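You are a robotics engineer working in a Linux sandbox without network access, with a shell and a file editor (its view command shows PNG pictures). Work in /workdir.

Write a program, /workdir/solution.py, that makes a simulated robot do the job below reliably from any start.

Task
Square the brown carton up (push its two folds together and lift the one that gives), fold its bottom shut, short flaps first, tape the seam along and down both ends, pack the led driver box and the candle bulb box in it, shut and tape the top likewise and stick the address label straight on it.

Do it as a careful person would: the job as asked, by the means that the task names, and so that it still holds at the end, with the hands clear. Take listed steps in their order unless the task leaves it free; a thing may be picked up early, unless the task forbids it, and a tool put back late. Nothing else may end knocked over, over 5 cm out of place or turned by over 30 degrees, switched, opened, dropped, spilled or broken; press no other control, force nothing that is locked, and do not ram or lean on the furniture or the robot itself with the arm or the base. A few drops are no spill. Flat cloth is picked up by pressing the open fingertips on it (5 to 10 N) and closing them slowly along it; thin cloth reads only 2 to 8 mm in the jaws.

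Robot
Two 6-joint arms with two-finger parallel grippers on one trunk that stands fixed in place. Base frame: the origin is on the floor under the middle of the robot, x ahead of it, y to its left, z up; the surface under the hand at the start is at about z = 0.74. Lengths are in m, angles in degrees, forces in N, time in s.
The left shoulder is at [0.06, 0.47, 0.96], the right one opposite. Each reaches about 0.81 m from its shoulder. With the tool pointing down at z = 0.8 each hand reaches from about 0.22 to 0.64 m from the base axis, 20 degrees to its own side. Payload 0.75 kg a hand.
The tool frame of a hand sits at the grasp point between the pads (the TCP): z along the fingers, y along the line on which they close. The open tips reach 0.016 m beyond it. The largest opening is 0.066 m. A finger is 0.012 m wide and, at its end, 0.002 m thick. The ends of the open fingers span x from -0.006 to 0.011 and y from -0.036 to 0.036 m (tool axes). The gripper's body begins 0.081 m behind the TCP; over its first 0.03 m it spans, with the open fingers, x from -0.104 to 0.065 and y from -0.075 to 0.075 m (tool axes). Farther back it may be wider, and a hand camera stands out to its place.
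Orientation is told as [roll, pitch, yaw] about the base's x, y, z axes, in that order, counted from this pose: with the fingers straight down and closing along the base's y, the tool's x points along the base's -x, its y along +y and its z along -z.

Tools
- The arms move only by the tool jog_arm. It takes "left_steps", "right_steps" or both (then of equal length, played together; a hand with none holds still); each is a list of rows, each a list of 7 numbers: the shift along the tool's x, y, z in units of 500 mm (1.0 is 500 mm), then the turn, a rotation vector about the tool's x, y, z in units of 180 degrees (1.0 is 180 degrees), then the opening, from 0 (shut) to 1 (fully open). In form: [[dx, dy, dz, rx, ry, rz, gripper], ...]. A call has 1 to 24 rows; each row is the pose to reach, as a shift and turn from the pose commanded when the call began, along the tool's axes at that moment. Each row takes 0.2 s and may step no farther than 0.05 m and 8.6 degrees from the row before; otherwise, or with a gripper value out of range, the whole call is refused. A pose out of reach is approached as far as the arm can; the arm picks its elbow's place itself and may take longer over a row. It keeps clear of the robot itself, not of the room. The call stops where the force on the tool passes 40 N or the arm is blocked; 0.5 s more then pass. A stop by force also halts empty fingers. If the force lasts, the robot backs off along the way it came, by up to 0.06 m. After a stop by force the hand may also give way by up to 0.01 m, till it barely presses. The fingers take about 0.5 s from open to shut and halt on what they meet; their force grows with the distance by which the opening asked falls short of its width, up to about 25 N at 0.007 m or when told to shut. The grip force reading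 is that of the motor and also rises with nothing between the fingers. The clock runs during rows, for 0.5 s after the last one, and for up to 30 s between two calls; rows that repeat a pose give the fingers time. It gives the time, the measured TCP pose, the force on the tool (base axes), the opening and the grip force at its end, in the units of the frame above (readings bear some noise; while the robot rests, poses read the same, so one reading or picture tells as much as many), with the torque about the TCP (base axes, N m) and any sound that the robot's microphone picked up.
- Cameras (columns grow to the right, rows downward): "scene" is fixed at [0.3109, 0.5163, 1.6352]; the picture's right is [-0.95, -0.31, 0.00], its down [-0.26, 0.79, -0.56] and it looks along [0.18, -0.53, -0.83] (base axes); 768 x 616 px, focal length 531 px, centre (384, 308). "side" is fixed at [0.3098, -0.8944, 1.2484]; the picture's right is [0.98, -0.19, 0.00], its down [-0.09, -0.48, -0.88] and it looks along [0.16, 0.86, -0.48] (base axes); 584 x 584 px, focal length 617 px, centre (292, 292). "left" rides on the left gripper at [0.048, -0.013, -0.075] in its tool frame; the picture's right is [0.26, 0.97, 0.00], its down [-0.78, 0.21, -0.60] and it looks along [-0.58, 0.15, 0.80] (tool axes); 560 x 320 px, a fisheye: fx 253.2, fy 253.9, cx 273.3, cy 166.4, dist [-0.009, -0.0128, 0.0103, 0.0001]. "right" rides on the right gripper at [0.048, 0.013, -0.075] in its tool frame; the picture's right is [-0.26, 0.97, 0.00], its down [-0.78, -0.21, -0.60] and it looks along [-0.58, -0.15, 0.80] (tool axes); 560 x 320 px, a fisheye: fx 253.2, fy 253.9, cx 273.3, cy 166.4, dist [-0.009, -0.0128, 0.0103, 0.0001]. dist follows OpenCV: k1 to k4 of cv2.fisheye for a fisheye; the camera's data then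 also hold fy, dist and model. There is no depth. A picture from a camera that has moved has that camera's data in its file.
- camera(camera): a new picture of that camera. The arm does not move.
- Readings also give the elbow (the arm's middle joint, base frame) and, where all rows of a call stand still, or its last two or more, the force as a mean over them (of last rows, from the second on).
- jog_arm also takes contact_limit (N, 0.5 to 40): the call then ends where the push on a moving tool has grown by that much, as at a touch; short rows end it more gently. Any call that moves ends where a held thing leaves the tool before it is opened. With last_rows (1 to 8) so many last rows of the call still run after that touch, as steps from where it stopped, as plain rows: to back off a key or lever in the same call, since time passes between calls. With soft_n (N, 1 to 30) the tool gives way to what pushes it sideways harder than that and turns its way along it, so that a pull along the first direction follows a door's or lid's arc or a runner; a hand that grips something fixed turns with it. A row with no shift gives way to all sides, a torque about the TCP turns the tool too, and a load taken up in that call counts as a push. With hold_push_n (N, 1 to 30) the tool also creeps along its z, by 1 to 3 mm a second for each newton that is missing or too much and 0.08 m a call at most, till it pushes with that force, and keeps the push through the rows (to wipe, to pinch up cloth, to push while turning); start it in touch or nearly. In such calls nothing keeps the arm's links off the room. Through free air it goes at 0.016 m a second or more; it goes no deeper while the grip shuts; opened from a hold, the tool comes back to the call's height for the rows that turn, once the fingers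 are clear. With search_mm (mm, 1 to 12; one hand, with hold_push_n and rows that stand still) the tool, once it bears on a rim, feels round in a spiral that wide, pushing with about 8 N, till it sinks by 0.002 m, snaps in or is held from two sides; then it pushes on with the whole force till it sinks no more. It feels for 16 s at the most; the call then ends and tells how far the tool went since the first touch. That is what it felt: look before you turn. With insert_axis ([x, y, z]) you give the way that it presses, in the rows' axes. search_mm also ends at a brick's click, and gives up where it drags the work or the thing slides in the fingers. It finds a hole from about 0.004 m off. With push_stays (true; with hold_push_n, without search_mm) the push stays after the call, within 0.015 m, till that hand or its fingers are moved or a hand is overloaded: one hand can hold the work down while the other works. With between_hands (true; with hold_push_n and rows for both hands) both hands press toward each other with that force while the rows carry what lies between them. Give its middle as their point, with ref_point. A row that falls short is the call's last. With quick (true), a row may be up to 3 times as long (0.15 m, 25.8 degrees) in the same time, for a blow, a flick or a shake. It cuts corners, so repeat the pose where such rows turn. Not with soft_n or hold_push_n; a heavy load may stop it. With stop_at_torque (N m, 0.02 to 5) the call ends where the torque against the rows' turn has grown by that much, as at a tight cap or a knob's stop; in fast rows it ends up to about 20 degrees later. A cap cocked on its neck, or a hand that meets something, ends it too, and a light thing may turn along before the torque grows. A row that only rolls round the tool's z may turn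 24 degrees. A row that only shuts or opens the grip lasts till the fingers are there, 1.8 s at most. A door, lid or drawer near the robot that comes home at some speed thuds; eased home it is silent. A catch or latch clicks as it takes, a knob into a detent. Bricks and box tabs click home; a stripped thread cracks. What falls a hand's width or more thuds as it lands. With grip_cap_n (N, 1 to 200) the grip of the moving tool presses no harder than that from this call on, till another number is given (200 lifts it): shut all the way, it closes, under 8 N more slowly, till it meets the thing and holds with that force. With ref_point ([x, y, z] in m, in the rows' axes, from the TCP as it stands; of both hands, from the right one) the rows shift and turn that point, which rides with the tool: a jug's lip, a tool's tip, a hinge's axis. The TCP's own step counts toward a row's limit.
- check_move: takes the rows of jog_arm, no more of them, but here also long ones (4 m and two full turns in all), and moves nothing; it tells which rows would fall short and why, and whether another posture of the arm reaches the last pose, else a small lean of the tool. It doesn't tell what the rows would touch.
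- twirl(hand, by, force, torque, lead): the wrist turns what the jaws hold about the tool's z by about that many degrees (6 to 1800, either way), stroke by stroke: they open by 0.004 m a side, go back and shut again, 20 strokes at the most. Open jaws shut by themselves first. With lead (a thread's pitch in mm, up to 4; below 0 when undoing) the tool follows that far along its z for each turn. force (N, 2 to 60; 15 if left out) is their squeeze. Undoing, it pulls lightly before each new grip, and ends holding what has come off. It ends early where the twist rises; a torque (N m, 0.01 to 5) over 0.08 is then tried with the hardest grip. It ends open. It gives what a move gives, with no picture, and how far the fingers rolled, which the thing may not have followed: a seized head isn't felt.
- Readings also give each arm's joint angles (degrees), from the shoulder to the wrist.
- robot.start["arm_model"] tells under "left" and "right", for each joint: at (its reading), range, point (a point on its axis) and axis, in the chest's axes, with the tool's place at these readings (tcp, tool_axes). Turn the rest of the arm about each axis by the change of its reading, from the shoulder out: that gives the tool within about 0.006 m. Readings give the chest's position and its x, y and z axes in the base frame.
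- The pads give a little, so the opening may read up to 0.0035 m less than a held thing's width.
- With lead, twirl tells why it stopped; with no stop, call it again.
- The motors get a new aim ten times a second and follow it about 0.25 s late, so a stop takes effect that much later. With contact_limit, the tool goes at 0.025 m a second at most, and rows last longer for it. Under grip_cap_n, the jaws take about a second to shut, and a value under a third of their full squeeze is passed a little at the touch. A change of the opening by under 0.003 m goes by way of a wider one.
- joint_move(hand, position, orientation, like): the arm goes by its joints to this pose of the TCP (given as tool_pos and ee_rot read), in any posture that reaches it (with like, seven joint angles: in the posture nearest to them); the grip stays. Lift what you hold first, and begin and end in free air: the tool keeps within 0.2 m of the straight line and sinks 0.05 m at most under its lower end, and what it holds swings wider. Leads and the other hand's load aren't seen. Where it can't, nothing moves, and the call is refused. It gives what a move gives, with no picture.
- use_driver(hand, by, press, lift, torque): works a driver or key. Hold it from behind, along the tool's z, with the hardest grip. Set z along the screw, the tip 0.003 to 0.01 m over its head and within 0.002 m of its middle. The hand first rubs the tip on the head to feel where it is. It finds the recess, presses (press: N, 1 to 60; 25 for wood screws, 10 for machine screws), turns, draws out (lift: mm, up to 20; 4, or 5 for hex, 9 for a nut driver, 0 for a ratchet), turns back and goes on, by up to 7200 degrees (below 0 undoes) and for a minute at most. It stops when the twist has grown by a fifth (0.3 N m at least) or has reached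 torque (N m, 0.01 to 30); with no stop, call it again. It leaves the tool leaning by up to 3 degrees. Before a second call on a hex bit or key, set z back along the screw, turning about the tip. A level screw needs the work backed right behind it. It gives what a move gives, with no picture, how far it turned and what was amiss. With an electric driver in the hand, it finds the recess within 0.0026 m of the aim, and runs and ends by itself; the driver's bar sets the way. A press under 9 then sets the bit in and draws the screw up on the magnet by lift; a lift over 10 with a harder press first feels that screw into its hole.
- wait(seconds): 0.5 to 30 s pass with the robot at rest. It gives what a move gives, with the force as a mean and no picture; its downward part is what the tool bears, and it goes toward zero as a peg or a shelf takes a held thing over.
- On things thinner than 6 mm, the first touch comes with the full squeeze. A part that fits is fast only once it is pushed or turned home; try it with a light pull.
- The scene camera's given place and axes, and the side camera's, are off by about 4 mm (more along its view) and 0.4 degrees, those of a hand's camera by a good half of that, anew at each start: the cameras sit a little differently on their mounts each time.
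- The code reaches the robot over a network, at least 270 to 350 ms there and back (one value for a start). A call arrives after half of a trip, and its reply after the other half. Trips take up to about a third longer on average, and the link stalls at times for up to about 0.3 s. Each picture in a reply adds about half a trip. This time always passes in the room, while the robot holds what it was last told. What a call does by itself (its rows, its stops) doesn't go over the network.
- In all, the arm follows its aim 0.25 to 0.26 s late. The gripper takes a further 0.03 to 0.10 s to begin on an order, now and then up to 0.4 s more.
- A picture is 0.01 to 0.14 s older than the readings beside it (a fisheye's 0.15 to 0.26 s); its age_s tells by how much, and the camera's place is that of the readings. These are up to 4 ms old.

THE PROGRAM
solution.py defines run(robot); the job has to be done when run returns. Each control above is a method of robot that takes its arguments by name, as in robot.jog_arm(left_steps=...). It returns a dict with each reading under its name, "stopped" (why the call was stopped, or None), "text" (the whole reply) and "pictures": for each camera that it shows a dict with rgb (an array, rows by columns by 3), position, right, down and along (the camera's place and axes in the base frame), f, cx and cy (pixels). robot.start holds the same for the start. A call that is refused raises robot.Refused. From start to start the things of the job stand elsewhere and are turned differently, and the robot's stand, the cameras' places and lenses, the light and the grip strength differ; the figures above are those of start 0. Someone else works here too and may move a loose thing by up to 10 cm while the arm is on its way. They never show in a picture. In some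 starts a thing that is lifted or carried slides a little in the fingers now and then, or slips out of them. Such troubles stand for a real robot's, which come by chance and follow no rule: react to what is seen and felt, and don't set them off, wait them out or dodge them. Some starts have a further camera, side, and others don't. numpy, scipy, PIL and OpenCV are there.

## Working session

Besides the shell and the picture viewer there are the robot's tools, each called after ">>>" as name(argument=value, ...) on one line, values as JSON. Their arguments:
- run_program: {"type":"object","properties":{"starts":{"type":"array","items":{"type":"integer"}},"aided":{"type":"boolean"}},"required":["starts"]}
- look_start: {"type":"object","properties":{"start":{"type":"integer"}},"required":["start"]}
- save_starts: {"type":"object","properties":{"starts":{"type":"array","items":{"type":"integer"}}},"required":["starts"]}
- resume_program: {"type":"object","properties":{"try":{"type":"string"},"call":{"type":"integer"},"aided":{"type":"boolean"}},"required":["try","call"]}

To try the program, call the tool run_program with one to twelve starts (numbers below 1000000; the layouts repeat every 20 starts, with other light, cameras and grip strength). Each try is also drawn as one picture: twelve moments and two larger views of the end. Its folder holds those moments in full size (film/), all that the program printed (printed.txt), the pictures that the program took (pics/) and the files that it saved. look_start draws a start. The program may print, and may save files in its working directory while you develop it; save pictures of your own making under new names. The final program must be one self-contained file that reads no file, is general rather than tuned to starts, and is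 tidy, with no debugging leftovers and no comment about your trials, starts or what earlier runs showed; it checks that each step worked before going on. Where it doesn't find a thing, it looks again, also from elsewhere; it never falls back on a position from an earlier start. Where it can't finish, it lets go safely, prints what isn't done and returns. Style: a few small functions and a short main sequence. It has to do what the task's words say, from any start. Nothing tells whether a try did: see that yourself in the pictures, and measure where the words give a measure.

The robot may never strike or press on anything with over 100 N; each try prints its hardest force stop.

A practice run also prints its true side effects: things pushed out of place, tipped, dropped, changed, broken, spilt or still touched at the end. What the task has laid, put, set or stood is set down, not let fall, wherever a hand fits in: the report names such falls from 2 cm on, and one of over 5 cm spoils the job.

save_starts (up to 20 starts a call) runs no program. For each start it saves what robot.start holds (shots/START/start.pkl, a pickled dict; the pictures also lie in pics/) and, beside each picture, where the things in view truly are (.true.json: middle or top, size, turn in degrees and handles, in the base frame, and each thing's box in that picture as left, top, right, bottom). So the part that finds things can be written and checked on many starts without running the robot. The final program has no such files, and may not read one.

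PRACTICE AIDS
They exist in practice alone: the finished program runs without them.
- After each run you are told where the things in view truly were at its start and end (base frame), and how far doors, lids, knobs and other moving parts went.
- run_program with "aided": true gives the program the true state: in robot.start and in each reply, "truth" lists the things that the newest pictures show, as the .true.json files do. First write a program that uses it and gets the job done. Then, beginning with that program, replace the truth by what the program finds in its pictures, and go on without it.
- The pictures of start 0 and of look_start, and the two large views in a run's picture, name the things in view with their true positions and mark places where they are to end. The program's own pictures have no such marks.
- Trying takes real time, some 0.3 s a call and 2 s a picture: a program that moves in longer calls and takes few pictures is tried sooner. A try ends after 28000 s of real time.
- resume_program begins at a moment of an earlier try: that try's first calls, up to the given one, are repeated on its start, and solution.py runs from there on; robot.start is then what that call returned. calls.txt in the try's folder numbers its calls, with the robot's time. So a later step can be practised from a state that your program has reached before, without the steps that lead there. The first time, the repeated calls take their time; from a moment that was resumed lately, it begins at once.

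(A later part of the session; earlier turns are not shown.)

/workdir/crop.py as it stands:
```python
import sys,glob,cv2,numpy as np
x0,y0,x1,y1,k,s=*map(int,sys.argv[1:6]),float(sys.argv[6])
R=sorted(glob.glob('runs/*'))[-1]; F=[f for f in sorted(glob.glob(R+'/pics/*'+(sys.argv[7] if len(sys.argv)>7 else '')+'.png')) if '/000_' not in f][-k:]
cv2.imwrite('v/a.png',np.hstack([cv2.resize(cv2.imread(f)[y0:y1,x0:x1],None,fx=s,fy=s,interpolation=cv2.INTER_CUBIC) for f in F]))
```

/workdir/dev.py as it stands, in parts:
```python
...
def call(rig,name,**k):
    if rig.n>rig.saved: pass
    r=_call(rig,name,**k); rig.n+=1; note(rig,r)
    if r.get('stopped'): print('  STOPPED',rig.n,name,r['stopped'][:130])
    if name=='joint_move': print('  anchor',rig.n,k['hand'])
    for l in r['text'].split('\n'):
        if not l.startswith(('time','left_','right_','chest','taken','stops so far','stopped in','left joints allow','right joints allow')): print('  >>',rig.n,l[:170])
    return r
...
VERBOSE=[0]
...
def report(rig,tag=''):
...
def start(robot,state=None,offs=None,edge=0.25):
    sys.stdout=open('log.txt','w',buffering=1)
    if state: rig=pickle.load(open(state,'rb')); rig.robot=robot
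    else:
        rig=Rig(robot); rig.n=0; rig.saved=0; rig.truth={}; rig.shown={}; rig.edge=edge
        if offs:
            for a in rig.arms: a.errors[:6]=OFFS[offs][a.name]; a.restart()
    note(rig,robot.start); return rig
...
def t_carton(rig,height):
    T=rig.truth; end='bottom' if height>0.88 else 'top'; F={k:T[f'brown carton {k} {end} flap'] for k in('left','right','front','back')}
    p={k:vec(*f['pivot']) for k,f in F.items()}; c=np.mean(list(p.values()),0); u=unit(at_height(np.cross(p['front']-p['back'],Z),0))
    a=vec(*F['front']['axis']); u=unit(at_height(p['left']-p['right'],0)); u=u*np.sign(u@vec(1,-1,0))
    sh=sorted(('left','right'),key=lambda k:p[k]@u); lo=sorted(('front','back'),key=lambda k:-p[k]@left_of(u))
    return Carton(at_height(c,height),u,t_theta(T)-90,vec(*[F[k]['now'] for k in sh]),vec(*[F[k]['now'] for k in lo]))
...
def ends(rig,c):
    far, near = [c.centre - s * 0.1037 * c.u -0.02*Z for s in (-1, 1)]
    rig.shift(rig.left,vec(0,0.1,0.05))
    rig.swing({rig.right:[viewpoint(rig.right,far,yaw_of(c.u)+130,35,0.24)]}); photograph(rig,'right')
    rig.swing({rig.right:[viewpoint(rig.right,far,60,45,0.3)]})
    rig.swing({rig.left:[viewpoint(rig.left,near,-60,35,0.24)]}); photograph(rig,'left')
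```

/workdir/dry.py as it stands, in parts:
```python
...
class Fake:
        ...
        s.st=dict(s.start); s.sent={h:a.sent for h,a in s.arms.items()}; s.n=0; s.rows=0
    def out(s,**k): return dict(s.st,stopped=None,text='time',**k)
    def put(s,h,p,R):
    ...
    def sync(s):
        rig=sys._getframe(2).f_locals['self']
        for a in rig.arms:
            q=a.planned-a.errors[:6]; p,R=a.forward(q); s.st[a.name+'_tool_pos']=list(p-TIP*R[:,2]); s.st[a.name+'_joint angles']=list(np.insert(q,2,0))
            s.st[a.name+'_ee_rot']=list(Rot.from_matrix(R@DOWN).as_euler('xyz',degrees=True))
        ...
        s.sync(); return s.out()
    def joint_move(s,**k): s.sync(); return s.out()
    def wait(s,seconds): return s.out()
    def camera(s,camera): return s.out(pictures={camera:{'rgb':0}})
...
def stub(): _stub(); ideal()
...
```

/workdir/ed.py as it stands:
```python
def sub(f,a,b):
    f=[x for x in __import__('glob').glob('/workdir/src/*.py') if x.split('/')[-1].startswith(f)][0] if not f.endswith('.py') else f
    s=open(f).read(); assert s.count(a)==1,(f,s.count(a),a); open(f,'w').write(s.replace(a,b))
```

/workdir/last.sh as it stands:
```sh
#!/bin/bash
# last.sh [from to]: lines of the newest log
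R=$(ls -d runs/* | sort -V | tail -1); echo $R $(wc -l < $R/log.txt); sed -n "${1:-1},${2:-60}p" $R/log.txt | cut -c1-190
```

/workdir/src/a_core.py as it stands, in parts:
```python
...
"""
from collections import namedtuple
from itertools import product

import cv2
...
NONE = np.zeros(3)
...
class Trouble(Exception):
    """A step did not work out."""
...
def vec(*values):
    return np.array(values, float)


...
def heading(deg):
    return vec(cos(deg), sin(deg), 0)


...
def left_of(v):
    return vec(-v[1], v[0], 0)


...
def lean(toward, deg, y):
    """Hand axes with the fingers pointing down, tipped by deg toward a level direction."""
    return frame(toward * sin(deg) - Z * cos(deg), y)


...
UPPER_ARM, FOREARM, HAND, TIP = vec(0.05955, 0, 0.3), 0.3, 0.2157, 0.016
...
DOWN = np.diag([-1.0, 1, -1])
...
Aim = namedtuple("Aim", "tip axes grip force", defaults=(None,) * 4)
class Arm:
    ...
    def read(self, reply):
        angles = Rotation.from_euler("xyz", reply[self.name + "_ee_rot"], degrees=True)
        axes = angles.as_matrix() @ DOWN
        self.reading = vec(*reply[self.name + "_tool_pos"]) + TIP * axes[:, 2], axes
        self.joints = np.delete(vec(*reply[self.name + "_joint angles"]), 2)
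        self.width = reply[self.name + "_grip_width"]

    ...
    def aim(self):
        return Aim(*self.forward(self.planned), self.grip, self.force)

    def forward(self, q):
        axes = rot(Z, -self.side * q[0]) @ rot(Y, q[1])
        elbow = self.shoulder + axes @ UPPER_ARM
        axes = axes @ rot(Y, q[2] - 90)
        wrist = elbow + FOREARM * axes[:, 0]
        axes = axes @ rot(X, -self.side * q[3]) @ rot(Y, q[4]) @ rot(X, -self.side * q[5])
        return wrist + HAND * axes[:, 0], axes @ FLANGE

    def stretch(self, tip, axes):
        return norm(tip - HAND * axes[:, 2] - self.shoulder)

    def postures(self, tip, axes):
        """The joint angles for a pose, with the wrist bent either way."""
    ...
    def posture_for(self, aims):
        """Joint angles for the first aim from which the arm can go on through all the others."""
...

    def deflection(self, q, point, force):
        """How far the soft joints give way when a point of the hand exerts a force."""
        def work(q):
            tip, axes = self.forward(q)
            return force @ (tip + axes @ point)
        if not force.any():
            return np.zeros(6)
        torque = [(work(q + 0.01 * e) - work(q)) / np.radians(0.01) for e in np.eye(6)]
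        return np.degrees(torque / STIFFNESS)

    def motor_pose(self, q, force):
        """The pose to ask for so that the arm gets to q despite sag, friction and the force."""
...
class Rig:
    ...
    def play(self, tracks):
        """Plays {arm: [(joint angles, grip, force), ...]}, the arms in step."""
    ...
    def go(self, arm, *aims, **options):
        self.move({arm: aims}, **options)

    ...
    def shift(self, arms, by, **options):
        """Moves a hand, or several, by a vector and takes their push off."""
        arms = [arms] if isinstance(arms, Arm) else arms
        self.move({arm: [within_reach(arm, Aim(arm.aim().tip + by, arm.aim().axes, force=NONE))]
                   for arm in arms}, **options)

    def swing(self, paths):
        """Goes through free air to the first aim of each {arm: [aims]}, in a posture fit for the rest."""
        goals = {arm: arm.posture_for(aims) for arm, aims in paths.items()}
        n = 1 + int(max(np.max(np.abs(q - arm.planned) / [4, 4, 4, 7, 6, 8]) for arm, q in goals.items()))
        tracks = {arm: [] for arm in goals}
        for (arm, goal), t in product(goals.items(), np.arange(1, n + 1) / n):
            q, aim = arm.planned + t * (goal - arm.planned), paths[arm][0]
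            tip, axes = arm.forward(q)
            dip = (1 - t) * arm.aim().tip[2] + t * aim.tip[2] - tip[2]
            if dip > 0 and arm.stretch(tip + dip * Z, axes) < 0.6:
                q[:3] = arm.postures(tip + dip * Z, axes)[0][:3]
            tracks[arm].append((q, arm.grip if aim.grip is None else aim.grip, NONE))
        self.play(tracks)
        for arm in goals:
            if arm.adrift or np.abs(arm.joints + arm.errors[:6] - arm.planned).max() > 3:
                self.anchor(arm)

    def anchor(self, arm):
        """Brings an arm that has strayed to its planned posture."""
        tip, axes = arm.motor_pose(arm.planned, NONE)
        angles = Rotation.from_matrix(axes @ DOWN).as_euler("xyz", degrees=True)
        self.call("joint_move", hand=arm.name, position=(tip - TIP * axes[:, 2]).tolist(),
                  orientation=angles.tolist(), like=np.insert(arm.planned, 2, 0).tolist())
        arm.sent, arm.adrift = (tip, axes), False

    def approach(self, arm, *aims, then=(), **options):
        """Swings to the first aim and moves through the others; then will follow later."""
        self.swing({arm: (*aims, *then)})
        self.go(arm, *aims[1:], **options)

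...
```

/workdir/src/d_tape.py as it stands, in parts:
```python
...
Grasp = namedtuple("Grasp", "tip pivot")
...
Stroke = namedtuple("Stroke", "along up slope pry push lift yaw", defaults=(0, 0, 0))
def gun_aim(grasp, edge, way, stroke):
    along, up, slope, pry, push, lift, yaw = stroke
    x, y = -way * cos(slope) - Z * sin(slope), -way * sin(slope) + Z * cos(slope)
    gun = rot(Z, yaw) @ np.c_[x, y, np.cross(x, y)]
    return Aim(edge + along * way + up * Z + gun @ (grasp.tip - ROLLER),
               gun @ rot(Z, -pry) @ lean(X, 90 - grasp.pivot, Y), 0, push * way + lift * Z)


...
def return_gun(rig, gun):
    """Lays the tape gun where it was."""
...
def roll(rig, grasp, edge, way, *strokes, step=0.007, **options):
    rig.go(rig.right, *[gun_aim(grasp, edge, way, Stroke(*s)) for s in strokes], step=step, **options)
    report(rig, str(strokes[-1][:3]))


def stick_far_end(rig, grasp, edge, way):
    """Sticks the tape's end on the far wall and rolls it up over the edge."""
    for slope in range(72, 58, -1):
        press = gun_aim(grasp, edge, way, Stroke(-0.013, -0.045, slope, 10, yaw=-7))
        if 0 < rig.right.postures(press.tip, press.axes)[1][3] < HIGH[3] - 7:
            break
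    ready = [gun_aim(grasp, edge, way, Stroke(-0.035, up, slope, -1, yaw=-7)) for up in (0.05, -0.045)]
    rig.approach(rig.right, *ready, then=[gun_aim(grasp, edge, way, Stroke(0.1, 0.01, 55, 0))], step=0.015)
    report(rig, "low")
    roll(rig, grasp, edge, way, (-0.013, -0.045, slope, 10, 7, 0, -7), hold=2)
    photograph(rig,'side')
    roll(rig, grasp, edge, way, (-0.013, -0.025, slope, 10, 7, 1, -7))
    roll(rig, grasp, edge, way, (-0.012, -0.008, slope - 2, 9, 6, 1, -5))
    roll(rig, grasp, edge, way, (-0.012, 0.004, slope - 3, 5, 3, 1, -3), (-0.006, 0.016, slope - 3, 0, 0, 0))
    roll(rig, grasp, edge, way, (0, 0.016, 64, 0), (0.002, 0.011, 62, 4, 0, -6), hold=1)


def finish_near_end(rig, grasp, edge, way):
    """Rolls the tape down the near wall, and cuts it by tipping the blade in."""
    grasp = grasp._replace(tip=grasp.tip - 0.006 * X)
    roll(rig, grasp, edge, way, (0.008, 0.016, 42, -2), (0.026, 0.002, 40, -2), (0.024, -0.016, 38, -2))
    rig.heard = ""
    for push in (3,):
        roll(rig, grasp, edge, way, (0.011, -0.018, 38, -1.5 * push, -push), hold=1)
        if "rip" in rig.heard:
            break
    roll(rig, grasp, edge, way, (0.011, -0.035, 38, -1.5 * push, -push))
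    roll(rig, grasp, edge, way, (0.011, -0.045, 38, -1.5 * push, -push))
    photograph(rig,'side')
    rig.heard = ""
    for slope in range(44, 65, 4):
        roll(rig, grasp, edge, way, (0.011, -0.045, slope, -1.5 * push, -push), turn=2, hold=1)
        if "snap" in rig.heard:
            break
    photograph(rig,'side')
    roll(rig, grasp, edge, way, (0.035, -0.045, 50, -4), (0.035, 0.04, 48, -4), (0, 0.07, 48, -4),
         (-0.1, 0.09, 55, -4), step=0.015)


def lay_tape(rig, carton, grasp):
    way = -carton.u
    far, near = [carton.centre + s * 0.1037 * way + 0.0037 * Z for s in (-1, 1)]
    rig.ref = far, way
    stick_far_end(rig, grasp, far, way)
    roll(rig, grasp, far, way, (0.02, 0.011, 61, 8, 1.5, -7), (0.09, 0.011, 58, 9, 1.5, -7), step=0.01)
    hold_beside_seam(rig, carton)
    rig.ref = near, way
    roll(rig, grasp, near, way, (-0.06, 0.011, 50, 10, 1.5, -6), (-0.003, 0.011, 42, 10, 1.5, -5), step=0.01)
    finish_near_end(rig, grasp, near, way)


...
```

```bash
cd /workdir && ./last.sh | sed 's/c\[3.*rb103//'; python3 crop.py 90 0 440 200 2 1
```

```text
runs/063_start10 8
[126] (0.024, -0.016, 38) R[136 125 1048] e[-1 0 0] w21.8  piv50 pry-1.5 al38 roller[26 2 -19] tip[-56 -13 -17]
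[127] (0.011, -0.018, 38) R[150 117 1045] e[2 -2 -2] w23.4 piv51 pry-5.8 al40 roller[12 8 -27] tip[-58 -12 -17]
[128] (0.011, -0.035, 38) R[150 117 1030] e[2 -2 0] w23.4 piv52 pry-6.6 al41 roller[14 8 -43] tip[-58 -13 -17]
[129] (0.011, -0.045, 38) R[150 116 1020] e[2 -2 1] w23.4  piv52 pry-6.6 al41 roller[13 9 -53] tip[-59 -13 -17]
[131] (0.011, -0.045, 44) R[165 108 1029] e[3 -2 -3] w23.8  piv51 pry-6.8 al46 roller[13 8 -56] tip[-58 -13 -17]
  >> 132 heard: snap
[132] (0.011, -0.045, 48) R[174 102 1037] e[2 -2 -3] w23.8 piv51 pry-7.0 al50 roller[14 8 -55] tip[-59 -12 -17]
[134] (-0.1, 0.09, 55) R[287 36 1183] e[2 1 -4] w22.2 piv48 pry-3.2 al55 roller[-101 -7 83] tip[-57 -12 -17]
```

View /workdir/v/a.png

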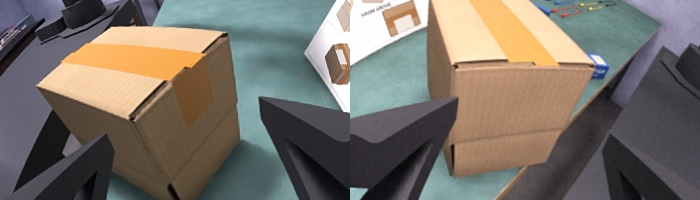

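```bash
cd /workdir && python3 - <<'E'
s=open('src/d_tape.py').read()
a=s.index('def stick_far_end'); b=s.index('def lay_tape')
s=s[:a]+'''def stick_far_end(rig, grasp, edge, way):
    """Sticks the tape's end on the far wall and rolls it up over the edge."""
    for slope in range(72, 58, -1):
        press = gun_aim(grasp, edge, way, Stroke(-0.013, -0.045, slope, 11, yaw=-7))
        if 0 < rig.right.postures(press.tip, press.axes)[1][3] < HIGH[3] - 7:
            break
    clear = lambda up: Stroke(-0.035, up, slope, -1, yaw=-7)
    rig.approach(rig.right, *[gun_aim(grasp, edge, way, clear(up)) for up in (0.05, 0)],
                 then=[gun_aim(grasp, edge, way, Stroke(0.1, 0.01, 55, 0))], step=0.015)
    rig.heard = ""
    for push in (7, 9, 11):
        roll(rig, grasp, edge, way, clear(-0.045), (-0.013, -0.045, slope, 11, push, 0, -7), hold=2)
        roll(rig, grasp, edge, way, (-0.013, -0.025, slope, 11, push, 1, -7), (-0.012, -0.008, slope - 2, 10, push, 1, -5))
        if "rip" in rig.heard:
            roll(rig, grasp, edge, way, (-0.012, 0.005, slope - 3, 6, 4, 1, -3), (-0.006, 0.017, slope - 3, 1, 1))
            return
    raise Trouble("the tape does not stick on the far wall")


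def finish_near_end(rig, grasp, edge, way):
    """Rolls the tape down the near wall, and cuts it by tipping the blade in."""
    roll(rig, grasp, edge, way, (0.008, 0.016, 38, -2), (0.026, 0.002, 30, -2))
    rig.heard = ""
    for push in (6, 8, 10):
        roll(rig, grasp, edge, way, (0.026, -0.016, 24, -2), (0.011, -0.016, 24, -10, -push), hold=1)
        roll(rig, grasp, edge, way, (0.011, -0.047, 24, -10, -push))
        if "rip" in rig.heard:
            break
    for slope in range(44, 65, 4):
        roll(rig, grasp, edge, way, (0.011, -0.043, slope, -5, -3), turn=3, hold=1)
        if "snap" in rig.heard:
            break
    roll(rig, grasp, edge, way, (0.035, -0.04, 50, -4), (0.035, 0.04, 48, -4), (0, 0.07, 48, -4),
         (-0.1, 0.09, 55, -4), step=0.015)


'''+s[b:]
s=s.replace('''(0.02, 0.011, 61, 8, 1.5, -7), (0.09, 0.011, 58, 9, 1.5, -7), step=0.01)''','''(0.006, 0.016, 63, 2, 1), (0.012, 0.011, 62, 6, 1.5, -6), (0.09, 0.011, 58, 9, 1.5, -7),
         step=0.01)''')
s=s.replace("    finish_near_end(rig, grasp, near, way)\n","    finish_near_end(rig, grasp._replace(tip=grasp.tip - 0.007 * X), near, way)\n")
open('src/d_tape.py','w').write(s)
E
cat > exp.py <<'E'
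def main(robot):
    stub(); rig=start(robot,'/workdir/runs/060_start10/state_110.pkl'); VERBOSE[0]=0
    carton=t_carton(rig,INVERTED); arm=rig.right
    if 'DRY' not in globals(): r=rig.call('jog_arm',right_steps=[[0]*7]*5,grip_cap_n=18); print(r['right_gripper_force'])
    lay_tape(rig,carton,Grasp(vec(-0.049,-0.014,-0.013),50.5))
    return_gun(rig, Thing(vec(0.66,-0.474,0.769),heading(-3)))
    rig.shift(rig.left, 0.08 * Z + 0.05 * left_of(carton.u))
    ends(rig,carton)
E
python3 dry.py; grep -h gripper_force runs/0*_start{11,12,4,0}/printed.txt 2>/dev/null | head
```

```text
DRY: ['stick_far_end', 'roll'] right q4 29 margin 7 stretch 0.475 [51, 8, 93, 166, -29, 3] [53, 6, 88, 166, -35, 0] Traceback (most recent call last):
  File "/workdir/dry.py", line 77, in <module>
    try: exec(src,globals()); DRY=1; main(F); err='ok'
                                     ~~~~^^^
  File "<string>", line 5, in main
  File "d_tape.py", line 123, in lay_tape
  File "d_tape.py", line 99, in stick_far_end
prog.Trouble: the tape does not stick on the far wall
 86 rows
left_gripper_force: 0.0
right_gripper_force: 0.1
left_gripper_force: 0.0
right_gripper_force: 0.0
left_gripper_force: 0.0
right_gripper_force: 0.0
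chest axes: [[1.0, 0.0, 0.0], [0.0, 1.0, 0.0], [0.0, 0.0, 1.0]] dict_keys(['stopped', 'text', 'time', 'left_tool_pos', 'left_ee_rot', 'left_ft_force', 'left_ft_torque', 'left_grip_width', 'left_gripper_force', 'left_joint angles', 'left_elbow', 'right_tool_pos', 'right_ee_rot', 'right_ft_force', 'right_ft_torque', 'right_grip_width', 'right_gripper_force', 'right_joint angles', 'right_elbow', "right joints allow a turn about the tool's z of", 'chest position', 'chest axes', 'truth', 'pictures']) dict_keys([]) 5.517397880554199
left_gripper_force: 0.1
right_gripper_force: 0.2
left_gripper_force: 0.1
```

>>> resume_program(try="060_start10", call=110, aided=true)

```text
start 10: the program ran to its end; ended at 254 s after 2 calls; force stops 0; side effects: order back bottom is still touched; order front bottom is still touched; order gun is still touched; picture: runs/064_start10/film.png
truly, at the start (base frame, m): brown carton middle [0.378, 0.083, 0.742], turned 9.0 degrees; led driver box middle [0.314, -0.302, 0.76], turned 55.0 degrees; brown carton inside top [0.385, 0.039, 0.813], turned 9.0 degrees; candle bulb box middle [0.453, -0.313, 0.76], turned 69.0 degrees; address label middle [0.622, -0.304, 0.815], turned -84.0 degrees; brown carton left bottom flap middle [0.362, -0.003, 0.748], turned to 0.0 degrees (shut 90.0, open 0.0); brown carton left wall middle [0.348, 0.078, 0.748], turned to 2.0 degrees (shut 90.0, open 0.0); brown carton front bottom flap middle [0.392, -0.002, 0.742], turned to 0.0 degrees (shut 90.0, open 0.0); brown carton left top flap middle [0.335, 0.16, 0.748], turned to 0.0 degrees (shut 90.0, open 0.0); brown carton front top flap middle [0.364, 0.168, 0.742], turned to 0.0 degrees (shut 90.0, open 0.0); label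 feeder middle [0.648, -0.301, 0.777], turned -84.0 degrees; brown carton back wall middle [0.516, 0.106, 0.751], turned to 178.0 degrees (shut 90.0, open 0.0); brown carton back bottom flap middle [0.53, 0.021, 0.751], turned to 0.0 degrees (shut 90.0, open 0.0); brown carton back top flap middle [0.502, 0.191, 0.751], turned to 0.0 degrees (shut 90.0, open 0.0); brown carton right bottom flap middle [0.559, 0.03, 0.744], turned to -0.0 degrees (shut 90.0, open 0.0); brown carton right top flap middle [0.532, 0.192, 0.744], turned to -0.0 degrees (shut 90.0, open 0.0)
truly, at the end (base frame, m): brown carton middle [0.312, -0.081, 0.861], turned -31.0 degrees; led driver box middle [0.314, -0.302, 0.76], turned 55.0 degrees; brown carton inside top [0.349, -0.019, 0.906], turned -31.0 degrees; candle bulb box middle [0.453, -0.313, 0.76], turned 69.0 degrees; address label middle [0.622, -0.304, 0.815], turned -84.0 degrees; brown carton left bottom flap middle [0.294, 0.012, 0.9], turned to 102.8 degrees (shut 90.0, open 0.0); brown carton left wall middle [0.265, 0.032, 0.861], turned to 87.1 degrees (shut 90.0, open 0.0); brown carton front bottom flap middle [0.33, -0.05, 0.912], turned to 90.7 degrees (shut 90.0, open 0.0); brown carton back bottom flap middle [0.373, 0.008, 0.912], turned to 90.7 degrees (shut 90.0, open 0.0); blue tape gun middle [0.62, -0.245, 1.251], turned -23.0 degrees; brown carton back wall middle [0.392, 0.039, 0.861], turned to 92.9 degrees (shut 90.0, open 0.0); brown carton right bottom flap middle [0.41, -0.055, 0.9], turned to 102.8 degrees (shut 90.0, open 0.0); brown carton left top flap middle [0.265, 0.032, 0.779], turned to 0.0 degrees (shut 90.0, open 0.0); brown carton right wall middle [0.439, -0.074, 0.861], turned to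 87.1 degrees (shut 90.0, open 0.0); brown carton back top flap middle [0.392, 0.039, 0.775], turned to -0.5 degrees (shut 90.0, open 0.0); brown carton front top flap middle [0.313, -0.079, 0.775], turned to 2.6 degrees (shut 90.0, open 0.0)
truly, parts that move: brown carton left bottom flap turns from 90 (shut) to 0 (open) degrees: 0 at the start, 0 to 102.8 on the way, 102.8 at the end; brown carton left wall turns from 90 (shut) to 0 (open) degrees: 2 at the start, 2 to 87.1 on the way, 87.1 at the end; brown carton front bottom flap turns from 90 (shut) to 0 (open) degrees: 0 at the start, 0 to 90.7 on the way, 90.7 at the end; brown carton left top flap turns from 90 (shut) to 0 (open) degrees: 0 at the start, 0 to 0 on the way, 0 at the end; brown carton front top flap turns from 90 (shut) to 0 (open) degrees: 0 at the start, 0 to 2.7 on the way, 2.6 at the end; brown carton back wall turns from 90 (shut) to 0 (open) degrees: 178 at the start, 92.9 to 178 on the way, 92.9 at the end; brown carton back bottom flap turns from 90 (shut) to 0 (open) degrees: 0 at the start, 0 to 90.7 on the way, 90.7 at the end; brown carton back top flap turns from 90 (shut) to 0 (open) degrees: 0 at the start, -0.6 to 0 on the way, -0.5 at the end
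```

```bash
cd /workdir && ./last.sh | sed 's/c\[3.*rb103//'; python3 crop.py 90 0 440 200 2 1
```

```text
runs/064_start10 18
22.8
  >> 112 right hand out of reach, approached as far as the arm can: row 13 (row 13: the arm can't take that pose from this posture; short by 0.007 m and 3.0 degrees)
Traceback (most recent call last):
  File "solution.py", line 5, in run
    exec(open('/workdir/exp.py').read(),globals()); main(robot)
                                                    ~~~~^^^^^^^
  File "<string>", line 5, in main
  File "d_tape.py", line 123, in lay_tape
  File "d_tape.py", line 90, in stick_far_end
  File "a_core.py", line 318, in approach
  File "a_core.py", line 303, in swing
  File "/workdir/dev.py", line 30, in g
    try: return f(rig,*a,**k)
                ~^^^^^^^^^^^^
  File "a_core.py", line 263, in play
  File "a_core.py", line 251, in send
prog.Trouble: the right hand fell short
```

View /workdir/v/a.png

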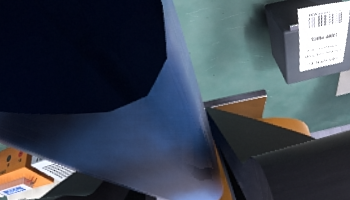

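```bash
cd /workdir && python3 - <<'E'
from ed import sub
s=open('src/a_core.py').read()
a=s.index('    def swing(self'); b=s.index('    def anchor(self')
s=s[:a]+'''    def swing(self, paths):
        """Goes through free air to the first aim of each {arm: [aims]}, in a posture fit for the rest."""
        goals = {arm: arm.posture_for(aims) for arm, aims in paths.items()}
        for arm, goal in goals.items():
            if goal[4] * arm.planned[4] < 0:    # rows cannot take the wrist through its straight posture
                arm.planned = goal
                self.anchor(arm)
        n = 1 + int(max(np.max(np.abs(q - arm.planned) / [4, 4, 4, 7, 6, 8]) for arm, q in goals.items()))
'''+s[s.index("        tracks = {arm: [] for arm in goals}"):]
open('src/a_core.py','w').write(s)
sub('dry.py',"text='time',**k","text='time\\nheard: rip, snap',**k")
sub('dry.py',"def joint_move(s,**k): s.sync();","def joint_move(s,**k):\n        R=Rot.from_euler('xyz',k['orientation'],degrees=True).as_matrix()@DOWN; s.sent[k['hand']]=(vec(*k['position'])+TIP*R[:,2],R); s.sync();")
sub('dry.py',"try: exec(src,globals()); DRY=1;","try: DRY=1; exec(src,globals());")
sub('exp.py',"right_steps=[[0]*7]*5","right_steps=[[0,0,0.004,0,0,0,0]]*3+[[0]*7]*3")
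E
python3 dry.py
```

```text
DRY: ['stick_far_end', 'roll'] right q4 29 margin 7 stretch 0.475 [51, 8, 93, 166, -29, 3] [53, 6, 88, 166, -35, 0] ok 280 rows
```

>>> resume_program(try="060_start10", call=110, aided=true)

```text
start 10: the program ran to its end; ended at 251 s after 2 calls; force stops 0; side effects: order back bottom is still touched; order front bottom is still touched; order gun is still touched; picture: runs/065_start10/film.png
truly, at the start (base frame, m): brown carton middle [0.378, 0.083, 0.742], turned 9.0 degrees; led driver box middle [0.314, -0.302, 0.76], turned 55.0 degrees; brown carton inside top [0.385, 0.039, 0.813], turned 9.0 degrees; candle bulb box middle [0.453, -0.313, 0.76], turned 69.0 degrees; address label middle [0.622, -0.304, 0.815], turned -84.0 degrees; brown carton left bottom flap middle [0.362, -0.003, 0.748], turned to 0.0 degrees (shut 90.0, open 0.0); brown carton left wall middle [0.348, 0.078, 0.748], turned to 2.0 degrees (shut 90.0, open 0.0); brown carton front bottom flap middle [0.392, -0.002, 0.742], turned to 0.0 degrees (shut 90.0, open 0.0); brown carton left top flap middle [0.335, 0.16, 0.748], turned to 0.0 degrees (shut 90.0, open 0.0); brown carton front top flap middle [0.364, 0.168, 0.742], turned to 0.0 degrees (shut 90.0, open 0.0); label feeder middle [0.648, -0.301, 0.777], turned -84.0 degrees; brown carton back wall middle [0.516, 0.106, 0.751], turned to 178.0 degrees (shut 90.0, open 0.0); brown carton back bottom flap middle [0.53, 0.021, 0.751], turned to 0.0 degrees (shut 90.0, open 0.0); brown carton back top flap middle [0.502, 0.191, 0.751], turned to 0.0 degrees (shut 90.0, open 0.0); brown carton right bottom flap middle [0.559, 0.03, 0.744], turned to -0.0 degrees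 (shut 90.0, open 0.0); brown carton right top flap middle [0.532, 0.192, 0.744], turned to -0.0 degrees (shut 90.0, open 0.0)
truly, at the end (base frame, m): brown carton middle [0.312, -0.081, 0.861], turned -31.0 degrees; led driver box middle [0.314, -0.302, 0.76], turned 55.0 degrees; brown carton inside top [0.349, -0.019, 0.906], turned -31.0 degrees; candle bulb box middle [0.453, -0.313, 0.76], turned 69.0 degrees; address label middle [0.622, -0.304, 0.815], turned -84.0 degrees; brown carton left bottom flap middle [0.294, 0.012, 0.9], turned to 102.8 degrees (shut 90.0, open 0.0); brown carton left wall middle [0.265, 0.032, 0.861], turned to 87.1 degrees (shut 90.0, open 0.0); brown carton front bottom flap middle [0.33, -0.05, 0.912], turned to 90.7 degrees (shut 90.0, open 0.0); brown carton back bottom flap middle [0.373, 0.008, 0.912], turned to 90.7 degrees (shut 90.0, open 0.0); blue tape gun middle [0.535, -0.471, 1.006], turned -3.0 degrees; brown carton back wall middle [0.392, 0.038, 0.861], turned to 92.9 degrees (shut 90.0, open 0.0); brown carton right bottom flap middle [0.41, -0.055, 0.9], turned to 102.8 degrees (shut 90.0, open 0.0); brown carton left top flap middle [0.265, 0.032, 0.779], turned to 0.0 degrees (shut 90.0, open 0.0); brown carton right wall middle [0.439, -0.074, 0.861], turned to 87.1 degrees (shut 90.0, open 0.0); brown carton back top flap middle [0.392, 0.039, 0.775], turned to -0.6 degrees (shut 90.0, open 0.0); brown carton front top flap middle [0.313, -0.079, 0.775], turned to 2.7 degrees (shut 90.0, open 0.0)
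truly, parts that move: brown carton left bottom flap turns from 90 (shut) to 0 (open) degrees: 0 at the start, 0 to 102.8 on the way, 102.8 at the end; brown carton left wall turns from 90 (shut) to 0 (open) degrees: 2 at the start, 2 to 87.1 on the way, 87.1 at the end; brown carton front bottom flap turns from 90 (shut) to 0 (open) degrees: 0 at the start, 0 to 90.7 on the way, 90.7 at the end; brown carton left top flap turns from 90 (shut) to 0 (open) degrees: 0 at the start, 0 to 0 on the way, 0 at the end; brown carton front top flap turns from 90 (shut) to 0 (open) degrees: 0 at the start, 0 to 2.7 on the way, 2.7 at the end; brown carton back wall turns from 90 (shut) to 0 (open) degrees: 178 at the start, 92.9 to 178 on the way, 92.9 at the end; brown carton back bottom flap turns from 90 (shut) to 0 (open) degrees: 0 at the start, 0 to 90.7 on the way, 90.7 at the end; brown carton back top flap turns from 90 (shut) to 0 (open) degrees: 0 at the start, -0.6 to 0 on the way, -0.6 at the end
```

```bash
cd /workdir && ./last.sh | sed 's/c\[3.*rb103//'; python3 crop.py 90 0 440 200 2 1
```

```text
runs/065_start10 25
22.8

Refused: it found no way there; nothing moved

During handling of the above exception, another exception occurred:

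Traceback (most recent call last):
  File "solution.py", line 5, in run
    exec(open('/workdir/exp.py').read(),globals()); main(robot)
                                                    ~~~~^^^^^^^
  File "<string>", line 5, in main
  File "d_tape.py", line 123, in lay_tape
  File "d_tape.py", line 90, in stick_far_end
  File "a_core.py", line 322, in approach
  File "a_core.py", line 297, in swing
  File "/workdir/dev.py", line 30, in g
    try: return f(rig,*a,**k)
                ~^^^^^^^^^^^^
  File "a_core.py", line 316, in anchor
  File "/workdir/dev.py", line 21, in call
    r=_call(rig,name,**k); rig.n+=1; note(rig,r)
  File "a_core.py", line 229, in call
prog.Trouble: joint_move was refused: it found no way there; nothing moved
```

```bash
cd /workdir && python3 - <<'E'
from ed import sub
s=open('src/a_core.py').read()
a=s.index('    def swing(self'); b=s.index('    def anchor(self')
s=s[:a]+'''    def swing(self, paths):
        """Goes through free air to the first aim of each {arm: [aims]}, in a posture fit for the rest."""
        goals = {arm: arm.posture_for(aims) for arm, aims in paths.items()}
        n = 1 + int(max(np.max(np.abs(q - arm.planned) / [4, 4, 4, 7, 6, 8]) for arm, q in goals.items()))
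        tracks = {arm: arm.joint_track(goals[arm], aims[0].grip, n) for arm, aims in paths.items()}
        for arm in goals:
            if goals[arm][4] * arm.planned[4] < 0:
                self.flip_wrist(arm, tracks.pop(arm))
        self.play(tracks)
        for arm in goals:
            if arm.adrift or np.abs(arm.joints + arm.errors[:6] - arm.planned).max() > 3:
                self.anchor(arm)

    def flip_wrist(self, arm, track):
        """Plays a track that passes the straight wrist, where rows would lose their way."""
        bends = [q[4] * np.sign(arm.planned[4]) for q, _, _ in track[:-1]]
        rest = [point for point, bend in zip(track, bends) if bend < -10] + track[-1:]
        self.play({arm: [point for point, bend in zip(track, bends) if bend > 10]})
        arm.planned = rest[0][0]
        self.anchor(arm)
        self.play({arm: rest})

'''+s[b:]
s=s.replace('''    def deflection(self''','''    def joint_track(self, goal, grip, n):
        """Steps by the joints to a goal, on which the hand does not dip."""
        track, heights = [], (self.aim().tip[2], self.forward(goal)[0][2])
        for t in np.arange(1, n + 1) / n:
            q = self.planned + t * (goal - self.planned)
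            tip, axes = self.forward(q)
            dip = np.interp(t, (0, 1), heights) - tip[2]
            if dip > 0 and self.stretch(tip + dip * Z, axes) < 0.6:
                q[:3] = self.postures(tip + dip * Z, axes)[0][:3]
            track.append((q, self.grip if grip is None else grip, NONE))
        return track

    def deflection(self''')
open('src/a_core.py','w').write(s)
E
cat > exp.py <<'E'
def main(robot):
    stub(); rig=start(robot,'/workdir/runs/059_start10/state_106.pkl'); VERBOSE[0]=0
    carton=t_carton(rig,INVERTED); arm=rig.right; print(arm.width); tip=arm.aim().tip
    if 'DRY' not in globals(): r=rig.call('jog_arm',right_steps=[[0]*7]*8,grip_cap_n=18); print(r['right_gripper_force'],arm.width)
    arm.grip=0; axes = lean(X, 40, Y)
    arm.contact, arm.load = axes.T @ (ROLLER - GUN_GRASP), (axes.T @ (0.02 * X - GUN_GRASP), 3.0)
    rig.go(arm, Aim(tip + 0.07 * Z), Aim(tip + vec(-0.02, 0, 0.16)), step=0.015)
    rig.shift(arm, vec(-0.1, 0, 0.1)); report(rig); print(rig.last['right_gripper_force'])
    lay_tape(rig,carton,Grasp(vec(-0.049,-0.014,-0.013),50.5))
    return_gun(rig, Thing(vec(0.66,-0.474,0.769),heading(-3)))
    rig.shift(rig.left, 0.08 * Z + 0.05 * left_of(carton.u))
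    ends(rig,carton)
E
python3 dry.py
```

```text
DRY: ['stick_far_end', 'roll'] right q4 29 margin 7 stretch 0.475 [51, 8, 93, 166, -29, 3] [53, 6, 88, 166, -35, 0] ok 338 rows
```

>>> resume_program(try="059_start10", call=106, aided=true)

```text
start 10: the program ran to its end; ended at 253 s after 5 calls; force stops 0; side effects: order back bottom is still touched; order front bottom is still touched; order gun is still touched; picture: runs/066_start10/film.png
truly, at the start (base frame, m): brown carton middle [0.378, 0.083, 0.742], turned 9.0 degrees; led driver box middle [0.314, -0.302, 0.76], turned 55.0 degrees; brown carton inside top [0.385, 0.039, 0.813], turned 9.0 degrees; candle bulb box middle [0.453, -0.313, 0.76], turned 69.0 degrees; address label middle [0.622, -0.304, 0.815], turned -84.0 degrees; brown carton left bottom flap middle [0.362, -0.003, 0.748], turned to 0.0 degrees (shut 90.0, open 0.0); brown carton left wall middle [0.348, 0.078, 0.748], turned to 2.0 degrees (shut 90.0, open 0.0); brown carton front bottom flap middle [0.392, -0.002, 0.742], turned to 0.0 degrees (shut 90.0, open 0.0); brown carton left top flap middle [0.335, 0.16, 0.748], turned to 0.0 degrees (shut 90.0, open 0.0); brown carton front top flap middle [0.364, 0.168, 0.742], turned to 0.0 degrees (shut 90.0, open 0.0); label feeder middle [0.648, -0.301, 0.777], turned -84.0 degrees; brown carton back wall middle [0.516, 0.106, 0.751], turned to 178.0 degrees (shut 90.0, open 0.0); brown carton back bottom flap middle [0.53, 0.021, 0.751], turned to 0.0 degrees (shut 90.0, open 0.0); brown carton back top flap middle [0.502, 0.191, 0.751], turned to 0.0 degrees (shut 90.0, open 0.0); brown carton right bottom flap middle [0.559, 0.03, 0.744], turned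 to -0.0 degrees (shut 90.0, open 0.0); brown carton right top flap middle [0.532, 0.192, 0.744], turned to -0.0 degrees (shut 90.0, open 0.0)
truly, at the end (base frame, m): brown carton middle [0.312, -0.081, 0.861], turned -31.0 degrees; led driver box middle [0.314, -0.302, 0.76], turned 55.0 degrees; brown carton inside top [0.349, -0.019, 0.906], turned -31.0 degrees; candle bulb box middle [0.453, -0.313, 0.76], turned 69.0 degrees; address label middle [0.622, -0.304, 0.815], turned -84.0 degrees; brown carton left bottom flap middle [0.294, 0.012, 0.9], turned to 102.8 degrees (shut 90.0, open 0.0); brown carton left wall middle [0.265, 0.032, 0.861], turned to 87.1 degrees (shut 90.0, open 0.0); brown carton front bottom flap middle [0.33, -0.05, 0.912], turned to 90.7 degrees (shut 90.0, open 0.0); brown carton back bottom flap middle [0.373, 0.008, 0.912], turned to 90.7 degrees (shut 90.0, open 0.0); blue tape gun middle [0.618, -0.263, 1.224], turned -16.0 degrees; brown carton back wall middle [0.392, 0.039, 0.861], turned to 92.9 degrees (shut 90.0, open 0.0); brown carton right bottom flap middle [0.41, -0.055, 0.9], turned to 102.8 degrees (shut 90.0, open 0.0); brown carton left top flap middle [0.265, 0.032, 0.779], turned to 0.0 degrees (shut 90.0, open 0.0); brown carton right wall middle [0.439, -0.074, 0.861], turned to 87.1 degrees (shut 90.0, open 0.0); brown carton back top flap middle [0.392, 0.039, 0.775], turned to -0.5 degrees (shut 90.0, open 0.0); brown carton front top flap middle [0.313, -0.079, 0.775], turned to 2.6 degrees (shut 90.0, open 0.0)
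truly, parts that move: brown carton left bottom flap turns from 90 (shut) to 0 (open) degrees: 0 at the start, 0 to 102.8 on the way, 102.8 at the end; brown carton left wall turns from 90 (shut) to 0 (open) degrees: 2 at the start, 2 to 87.2 on the way, 87.1 at the end; brown carton front bottom flap turns from 90 (shut) to 0 (open) degrees: 0 at the start, 0 to 90.7 on the way, 90.7 at the end; brown carton left top flap turns from 90 (shut) to 0 (open) degrees: 0 at the start, 0 to 0 on the way, 0 at the end; brown carton front top flap turns from 90 (shut) to 0 (open) degrees: 0 at the start, 0 to 3 on the way, 2.6 at the end; brown carton back wall turns from 90 (shut) to 0 (open) degrees: 178 at the start, 92.8 to 178 on the way, 92.9 at the end; brown carton back bottom flap turns from 90 (shut) to 0 (open) degrees: 0 at the start, 0 to 90.7 on the way, 90.7 at the end; brown carton back top flap turns from 90 (shut) to 0 (open) degrees: 0 at the start, -0.9 to 0 on the way, -0.5 at the end
```

```bash
cd /workdir && ./last.sh | sed 's/c\[3.*rb103//'; python3 crop.py 90 0 440 200 2 1
```

```text
runs/066_start10 27
0.053
16.9 0.0218
[109]  R[489 -490 1005] e[0 -1 -3] w21.8  piv50 pry-0.0 al90 roller[673 -528 985] tip[-45 -21 -15]
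17.1
it found no way there; nothing moved

During handling of the above exception, another exception occurred:

Traceback (most recent call last):
  File "solution.py", line 5, in run
    exec(open('/workdir/exp.py').read(),globals()); main(robot)
                                                    ~~~~^^^^^^^
  File "<string>", line 9, in main
  File "d_tape.py", line 123, in lay_tape
  File "d_tape.py", line 90, in stick_far_end
  File "a_core.py", line 335, in approach
  File "a_core.py", line 310, in swing
  File "a_core.py", line 322, in flip_wrist
  File "/workdir/dev.py", line 30, in g
    try: return f(rig,*a,**k)
                ~^^^^^^^^^^^^
  File "a_core.py", line 329, in anchor
  File "/workdir/dev.py", line 21, in call
    r=_call(rig,name,**k); rig.n+=1; note(rig,r)
  File "a_core.py", line 241, in call
prog.Trouble: joint_move was refused: it found no way there; nothing moved
Traceback (most recent call last):
  File "/workdir/crop.py", line 4, in <module>
    cv2.imwrite('v/a.png',np.hstack([cv2.resize(cv2.imread(f)[y0:y1,x0:x1],None,fx=s,fy=s,interpolation=cv2.INTER_CUBIC) for f in F]))
                          ~~~~~~~~~^^^^^^^^^^^^^^^^^^^^^^^^^^^^^^^^^^^^^^^^^^^^^^^^^^^^^^^^^^^^^^^^^^^^^^^^^^^^^^^^^^^^^^^^^^^^^^^^^^
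ValueError: need at least one array to concatenate
```

View /workdir/v/a.png

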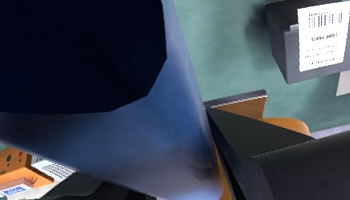

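```bash
cd /workdir && python3 - <<'E'
from ed import sub
s=open('src/a_core.py').read()
a=s.index('        tracks = {arm: arm.joint_track'); b=s.index('    def approach(self')
s=s[:a]+'''        self.play({arm: arm.joint_track(goals[arm], aims[0].grip, n) for arm, aims in paths.items()})
        for arm in goals:
            if arm.adrift or np.abs(arm.joints + arm.errors[:6] - arm.planned).max() > 3:
                self.anchor(arm)

    def anchor(self, arm):
        """Brings an arm that has strayed to its planned posture, if the robot finds a way."""
        tip, axes = arm.motor_pose(arm.planned, NONE)
        angles = Rotation.from_matrix(axes @ DOWN).as_euler("xyz", degrees=True)
        with suppress(Trouble):
            self.call("joint_move", hand=arm.name, position=(tip - TIP * axes[:, 2]).tolist(),
                      orientation=angles.tolist(), like=np.insert(arm.planned, 2, 0).tolist())
            arm.sent, arm.adrift = (tip, axes), False

'''+s[b:]
s=s.replace('''        for t in np.arange(1, n + 1) / n:
            q = self.planned + t * (goal - self.planned)
''','''        shares = np.arange(1, n + 1) / n
        bent = np.abs(np.interp(shares, (0, 1), (self.planned[4], goal[4]))) > 16
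        rolls = np.cumsum(bent + 1e-3) / np.sum(bent + 1e-3)    # a straight wrist must not roll
        for t, roll in zip(shares, rolls):
            q = self.planned + vec(t, t, t, roll, t, roll) * (goal - self.planned)
''').replace("from collections import namedtuple\n","from collections import namedtuple\nfrom contextlib import suppress\n")
open('src/a_core.py','w').write(s)
E
cat > exp.py <<'E'
def main(robot):
    stub(); rig=start(robot,'/workdir/runs/066_start10/state_109.pkl'); VERBOSE[0]=0
    carton=t_carton(rig,INVERTED); arm=rig.right
    lay_tape(rig,carton,Grasp(vec(-0.049,-0.014,-0.013),50.5))
    return_gun(rig, Thing(vec(0.66,-0.474,0.769),heading(-3)))
    rig.shift(rig.left, 0.08 * Z + 0.05 * left_of(carton.u))
    ends(rig,carton)
E
python3 dry.py
```

```text
DRY: ['stick_far_end', 'roll'] right q4 29 margin 7 stretch 0.475 [51, 8, 93, 166, -29, 3] [53, 6, 88, 166, -35, 0] ok 351 rows
```

>>> resume_program(try="066_start10", call=109, aided=true)

```text
start 10: the program ran to its end; ended at 356 s after 37 calls; force stops 0; side effects: none; picture: runs/067_start10/film.png
truly, at the start (base frame, m): brown carton middle [0.378, 0.083, 0.742], turned 9.0 degrees; led driver box middle [0.314, -0.302, 0.76], turned 55.0 degrees; brown carton inside top [0.385, 0.039, 0.813], turned 9.0 degrees; candle bulb box middle [0.453, -0.313, 0.76], turned 69.0 degrees; address label middle [0.622, -0.304, 0.815], turned -84.0 degrees; brown carton left bottom flap middle [0.362, -0.003, 0.748], turned to 0.0 degrees (shut 90.0, open 0.0); brown carton left wall middle [0.348, 0.078, 0.748], turned to 2.0 degrees (shut 90.0, open 0.0); brown carton front bottom flap middle [0.392, -0.002, 0.742], turned to 0.0 degrees (shut 90.0,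 open 0.0); brown carton left top flap middle [0.335, 0.16, 0.748], turned to 0.0 degrees (shut 90.0, open 0.0); brown carton front top flap middle [0.364, 0.168, 0.742], turned to 0.0 degrees (shut 90.0, open 0.0); label feeder middle [0.648, -0.301, 0.777], turned -84.0 degrees; brown carton back wall middle [0.516, 0.106, 0.751], turned to 178.0 degrees (shut 90.0, open 0.0); brown carton back bottom flap middle [0.53, 0.021, 0.751], turned to 0.0 degrees (shut 90.0, open 0.0); brown carton back top flap middle [0.502, 0.191, 0.751], turned to 0.0 degrees (shut 90.0, open 0.0); brown carton right bottom flap middle [0.559, 0.03, 0.744], turned to -0.0 degrees (shut 90.0, open 0.0); brown carton right top flap middle [0.532, 0.192, 0.744], turned to -0.0 degrees (shut 90.0, open 0.0)
truly, at the end (base frame, m): brown carton middle [0.313, -0.079, 0.861], turned -31.0 degrees; led driver box middle [0.314, -0.302, 0.76], turned 55.0 degrees; brown carton inside top [0.35, -0.017, 0.906], turned -31.0 degrees; candle bulb box middle [0.453, -0.313, 0.76], turned 69.0 degrees; address label middle [0.622, -0.304, 0.815], turned -84.0 degrees; brown carton left wall middle [0.266, 0.034, 0.861], turned to 87.2 degrees (shut 90.0, open 0.0); brown carton left bottom flap middle [0.295, 0.014, 0.9], turned to 102.8 degrees (shut 90.0, open 0.0); brown carton front bottom flap middle [0.332, -0.048, 0.912], turned to 90.5 degrees (shut 90.0, open 0.0); brown carton right bottom flap middle [0.411, -0.053, 0.9], turned to 102.8 degrees (shut 90.0, open 0.0); brown carton left top flap middle [0.266, 0.034, 0.779], turned to 0.0 degrees (shut 90.0, open 0.0); brown carton back bottom flap middle [0.375, 0.01, 0.912], turned to 90.7 degrees (shut 90.0, open 0.0); brown carton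 right wall middle [0.44, -0.072, 0.861], turned to 87.2 degrees (shut 90.0, open 0.0); brown carton back wall middle [0.393, 0.041, 0.861], turned to 92.8 degrees (shut 90.0, open 0.0); brown carton front top flap middle [0.313, -0.078, 0.775], turned to 0.5 degrees (shut 90.0, open 0.0); brown carton back top flap middle [0.393, 0.04, 0.775], turned to 1.3 degrees (shut 90.0, open 0.0); brown carton right top flap middle [0.44, -0.072, 0.779], turned to -0.0 degrees (shut 90.0, open 0.0)
truly, parts that move: brown carton left bottom flap turns from 90 (shut) to 0 (open) degrees: 0 at the start, 0 to 102.8 on the way, 102.8 at the end; brown carton left wall turns from 90 (shut) to 0 (open) degrees: 2 at the start, 2 to 87.2 on the way, 87.2 at the end; brown carton front bottom flap turns from 90 (shut) to 0 (open) degrees: 0 at the start, 0 to 90.7 on the way, 90.5 at the end; brown carton left top flap turns from 90 (shut) to 0 (open) degrees: 0 at the start, 0 to 0 on the way, 0 at the end; brown carton front top flap turns from 90 (shut) to 0 (open) degrees: 0 at the start, 0 to 2.8 on the way, 0.5 at the end; brown carton back wall turns from 90 (shut) to 0 (open) degrees: 178 at the start, 92.8 to 178 on the way, 92.8 at the end; brown carton back bottom flap turns from 90 (shut) to 0 (open) degrees: 0 at the start, 0 to 90.7 on the way, 90.7 at the end; brown carton back top flap turns from 90 (shut) to 0 (open) degrees: 0 at the start, -0.8 to 1.3 on the way, 1.3 at the end
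```

```bash
cd /workdir && ./last.sh | sed 's/c\[3.*rb103//'; python3 crop.py 90 0 440 200 2 1
```

```text
runs/067_start10 20
[113] (-0.013, -0.045, 68) R[435 -51 1061] e[5 -3 1] w24.6  piv48 pry10.2 al70 roller[-15 -12 -46] tip[-49 -16 -12]
  >> 114 heard: rip
[114] (-0.012, -0.008, 66) R[422 -42 1093] e[-1 3 -3] w25.4 piv48 pry12.0 al66 roller[-12 -8 -10] tip[-49 -17 -13]
[115] (-0.006, 0.017, 65) R[408 -37 1119] e[-3 5 0] w22.2  piv48 pry2.1 al65 roller[-1 -12 15] tip[-50 -14 -14]
  >> 116 heard: rip, rip
[116] (0.09, 0.011, 58) R[309 20 1104] e[-1 1 -2] w23.8 piv49 pry8.9 al57 roller[87 -6 10] tip[-49 -15 -14]
  >> 121 heard: rip, rip, rip
[121] (-0.003, 0.011, 42) R[160 106 1067] e[-13 3 -13] w23.0  piv54 pry-4.1 al59 roller[61 19 -35] tip[-55 -13 -15]
[122] (0.026, 0.002, 30) R[115 136 1048] e[-3 0 2] w22.6 piv52 pry-4.3 al34 roller[42 8 -5] tip[-52 -13 -15]
  >> 123 heard: rip
[123] (0.011, -0.016, 24) R[126 131 1010] e[6 -4 -2] w25.7 piv55 pry-12.3 al27 roller[15 21 -27] tip[-54 -11 -17]
[124] (0.011, -0.047, 24) R[128 132 982] e[8 -4 1] w25.7 piv56 pry-13.6 al28 roller[17 22 -59] tip[-54 -11 -17]
[125] (0.011, -0.043, 44) R[175 105 1032] e[14 -5 -3] w26.1 piv56 pry-13.9 al51 roller[24 22 -59] tip[-56 -11 -17]
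[126] (0.011, -0.043, 48) R[184 100 1040] e[13 -4 -3] w26.1 piv56 pry-13.2 al54 roller[22 21 -57] tip[-56 -12 -17]
[127] (0.011, -0.043, 52) R[195 93 1047] e[13 -5 -3] w25.7 piv55 pry-13.5 al58 roller[22 20 -55] tip[-56 -11 -16]
[128] (0.011, -0.043, 56) R[205 86 1053] e[12 -5 -2] w25.7 piv55 pry-13.4 al62 roller[23 20 -53] tip[-56 -11 -17]
[129] (0.011, -0.043, 60) R[214 80 1060] e[10 -4 -1] w25.7 piv55 pry-12.8 al66 roller[24 20 -50] tip[-56 -11 -17]
[130] (0.011, -0.043, 64) R[223 75 1064] e[8 -3 -1] w25.7 piv55 pry-13.1 al70 roller[27 19 -48] tip[-57 -11 -17]
  >> 131 heard: snap
[131] (-0.1, 0.09, 55) R[286 36 1183] e[2 0 -4] w24.6 piv52 pry-9.6 al61 roller[-78 9 78] tip[-55 -11 -16]
```

View /workdir/v/a.png

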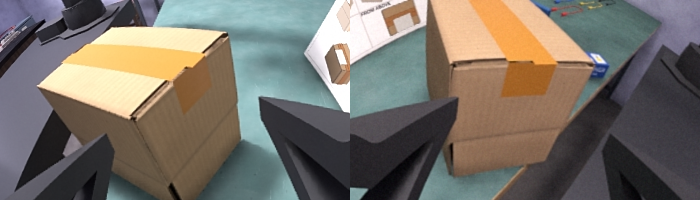

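```bash
cd /workdir && cat > exp.py <<'E'
def main(robot):
    stub(); rig=start(robot,'/workdir/runs/067_start10/state_124.pkl'); VERBOSE[0]=0
    g=Grasp(vec(-0.056,-0.014,-0.013),50.5); edge,way=rig.ref
    for s in [(0.03,-0.045,35,-8),(0.035,-0.04,50,-8),(0.035,-0.02,50,-8),(0.035,0,50,-8),(0.035,0.02,50,-8),(0.035,0.04,50,-8),(0.02,0.055,50,-8),(0,0.07,50,-8),(-0.03,0.08,50,-8),(-0.06,0.085,50,-8),(-0.1,0.09,50,-8)]:
        roll(rig,g,edge,way,s,step=0.015)
        if 'snap' in rig.heard and 'DRY' not in globals(): break
E
python3 dry.py
```

```text
 ok 28 rows
```

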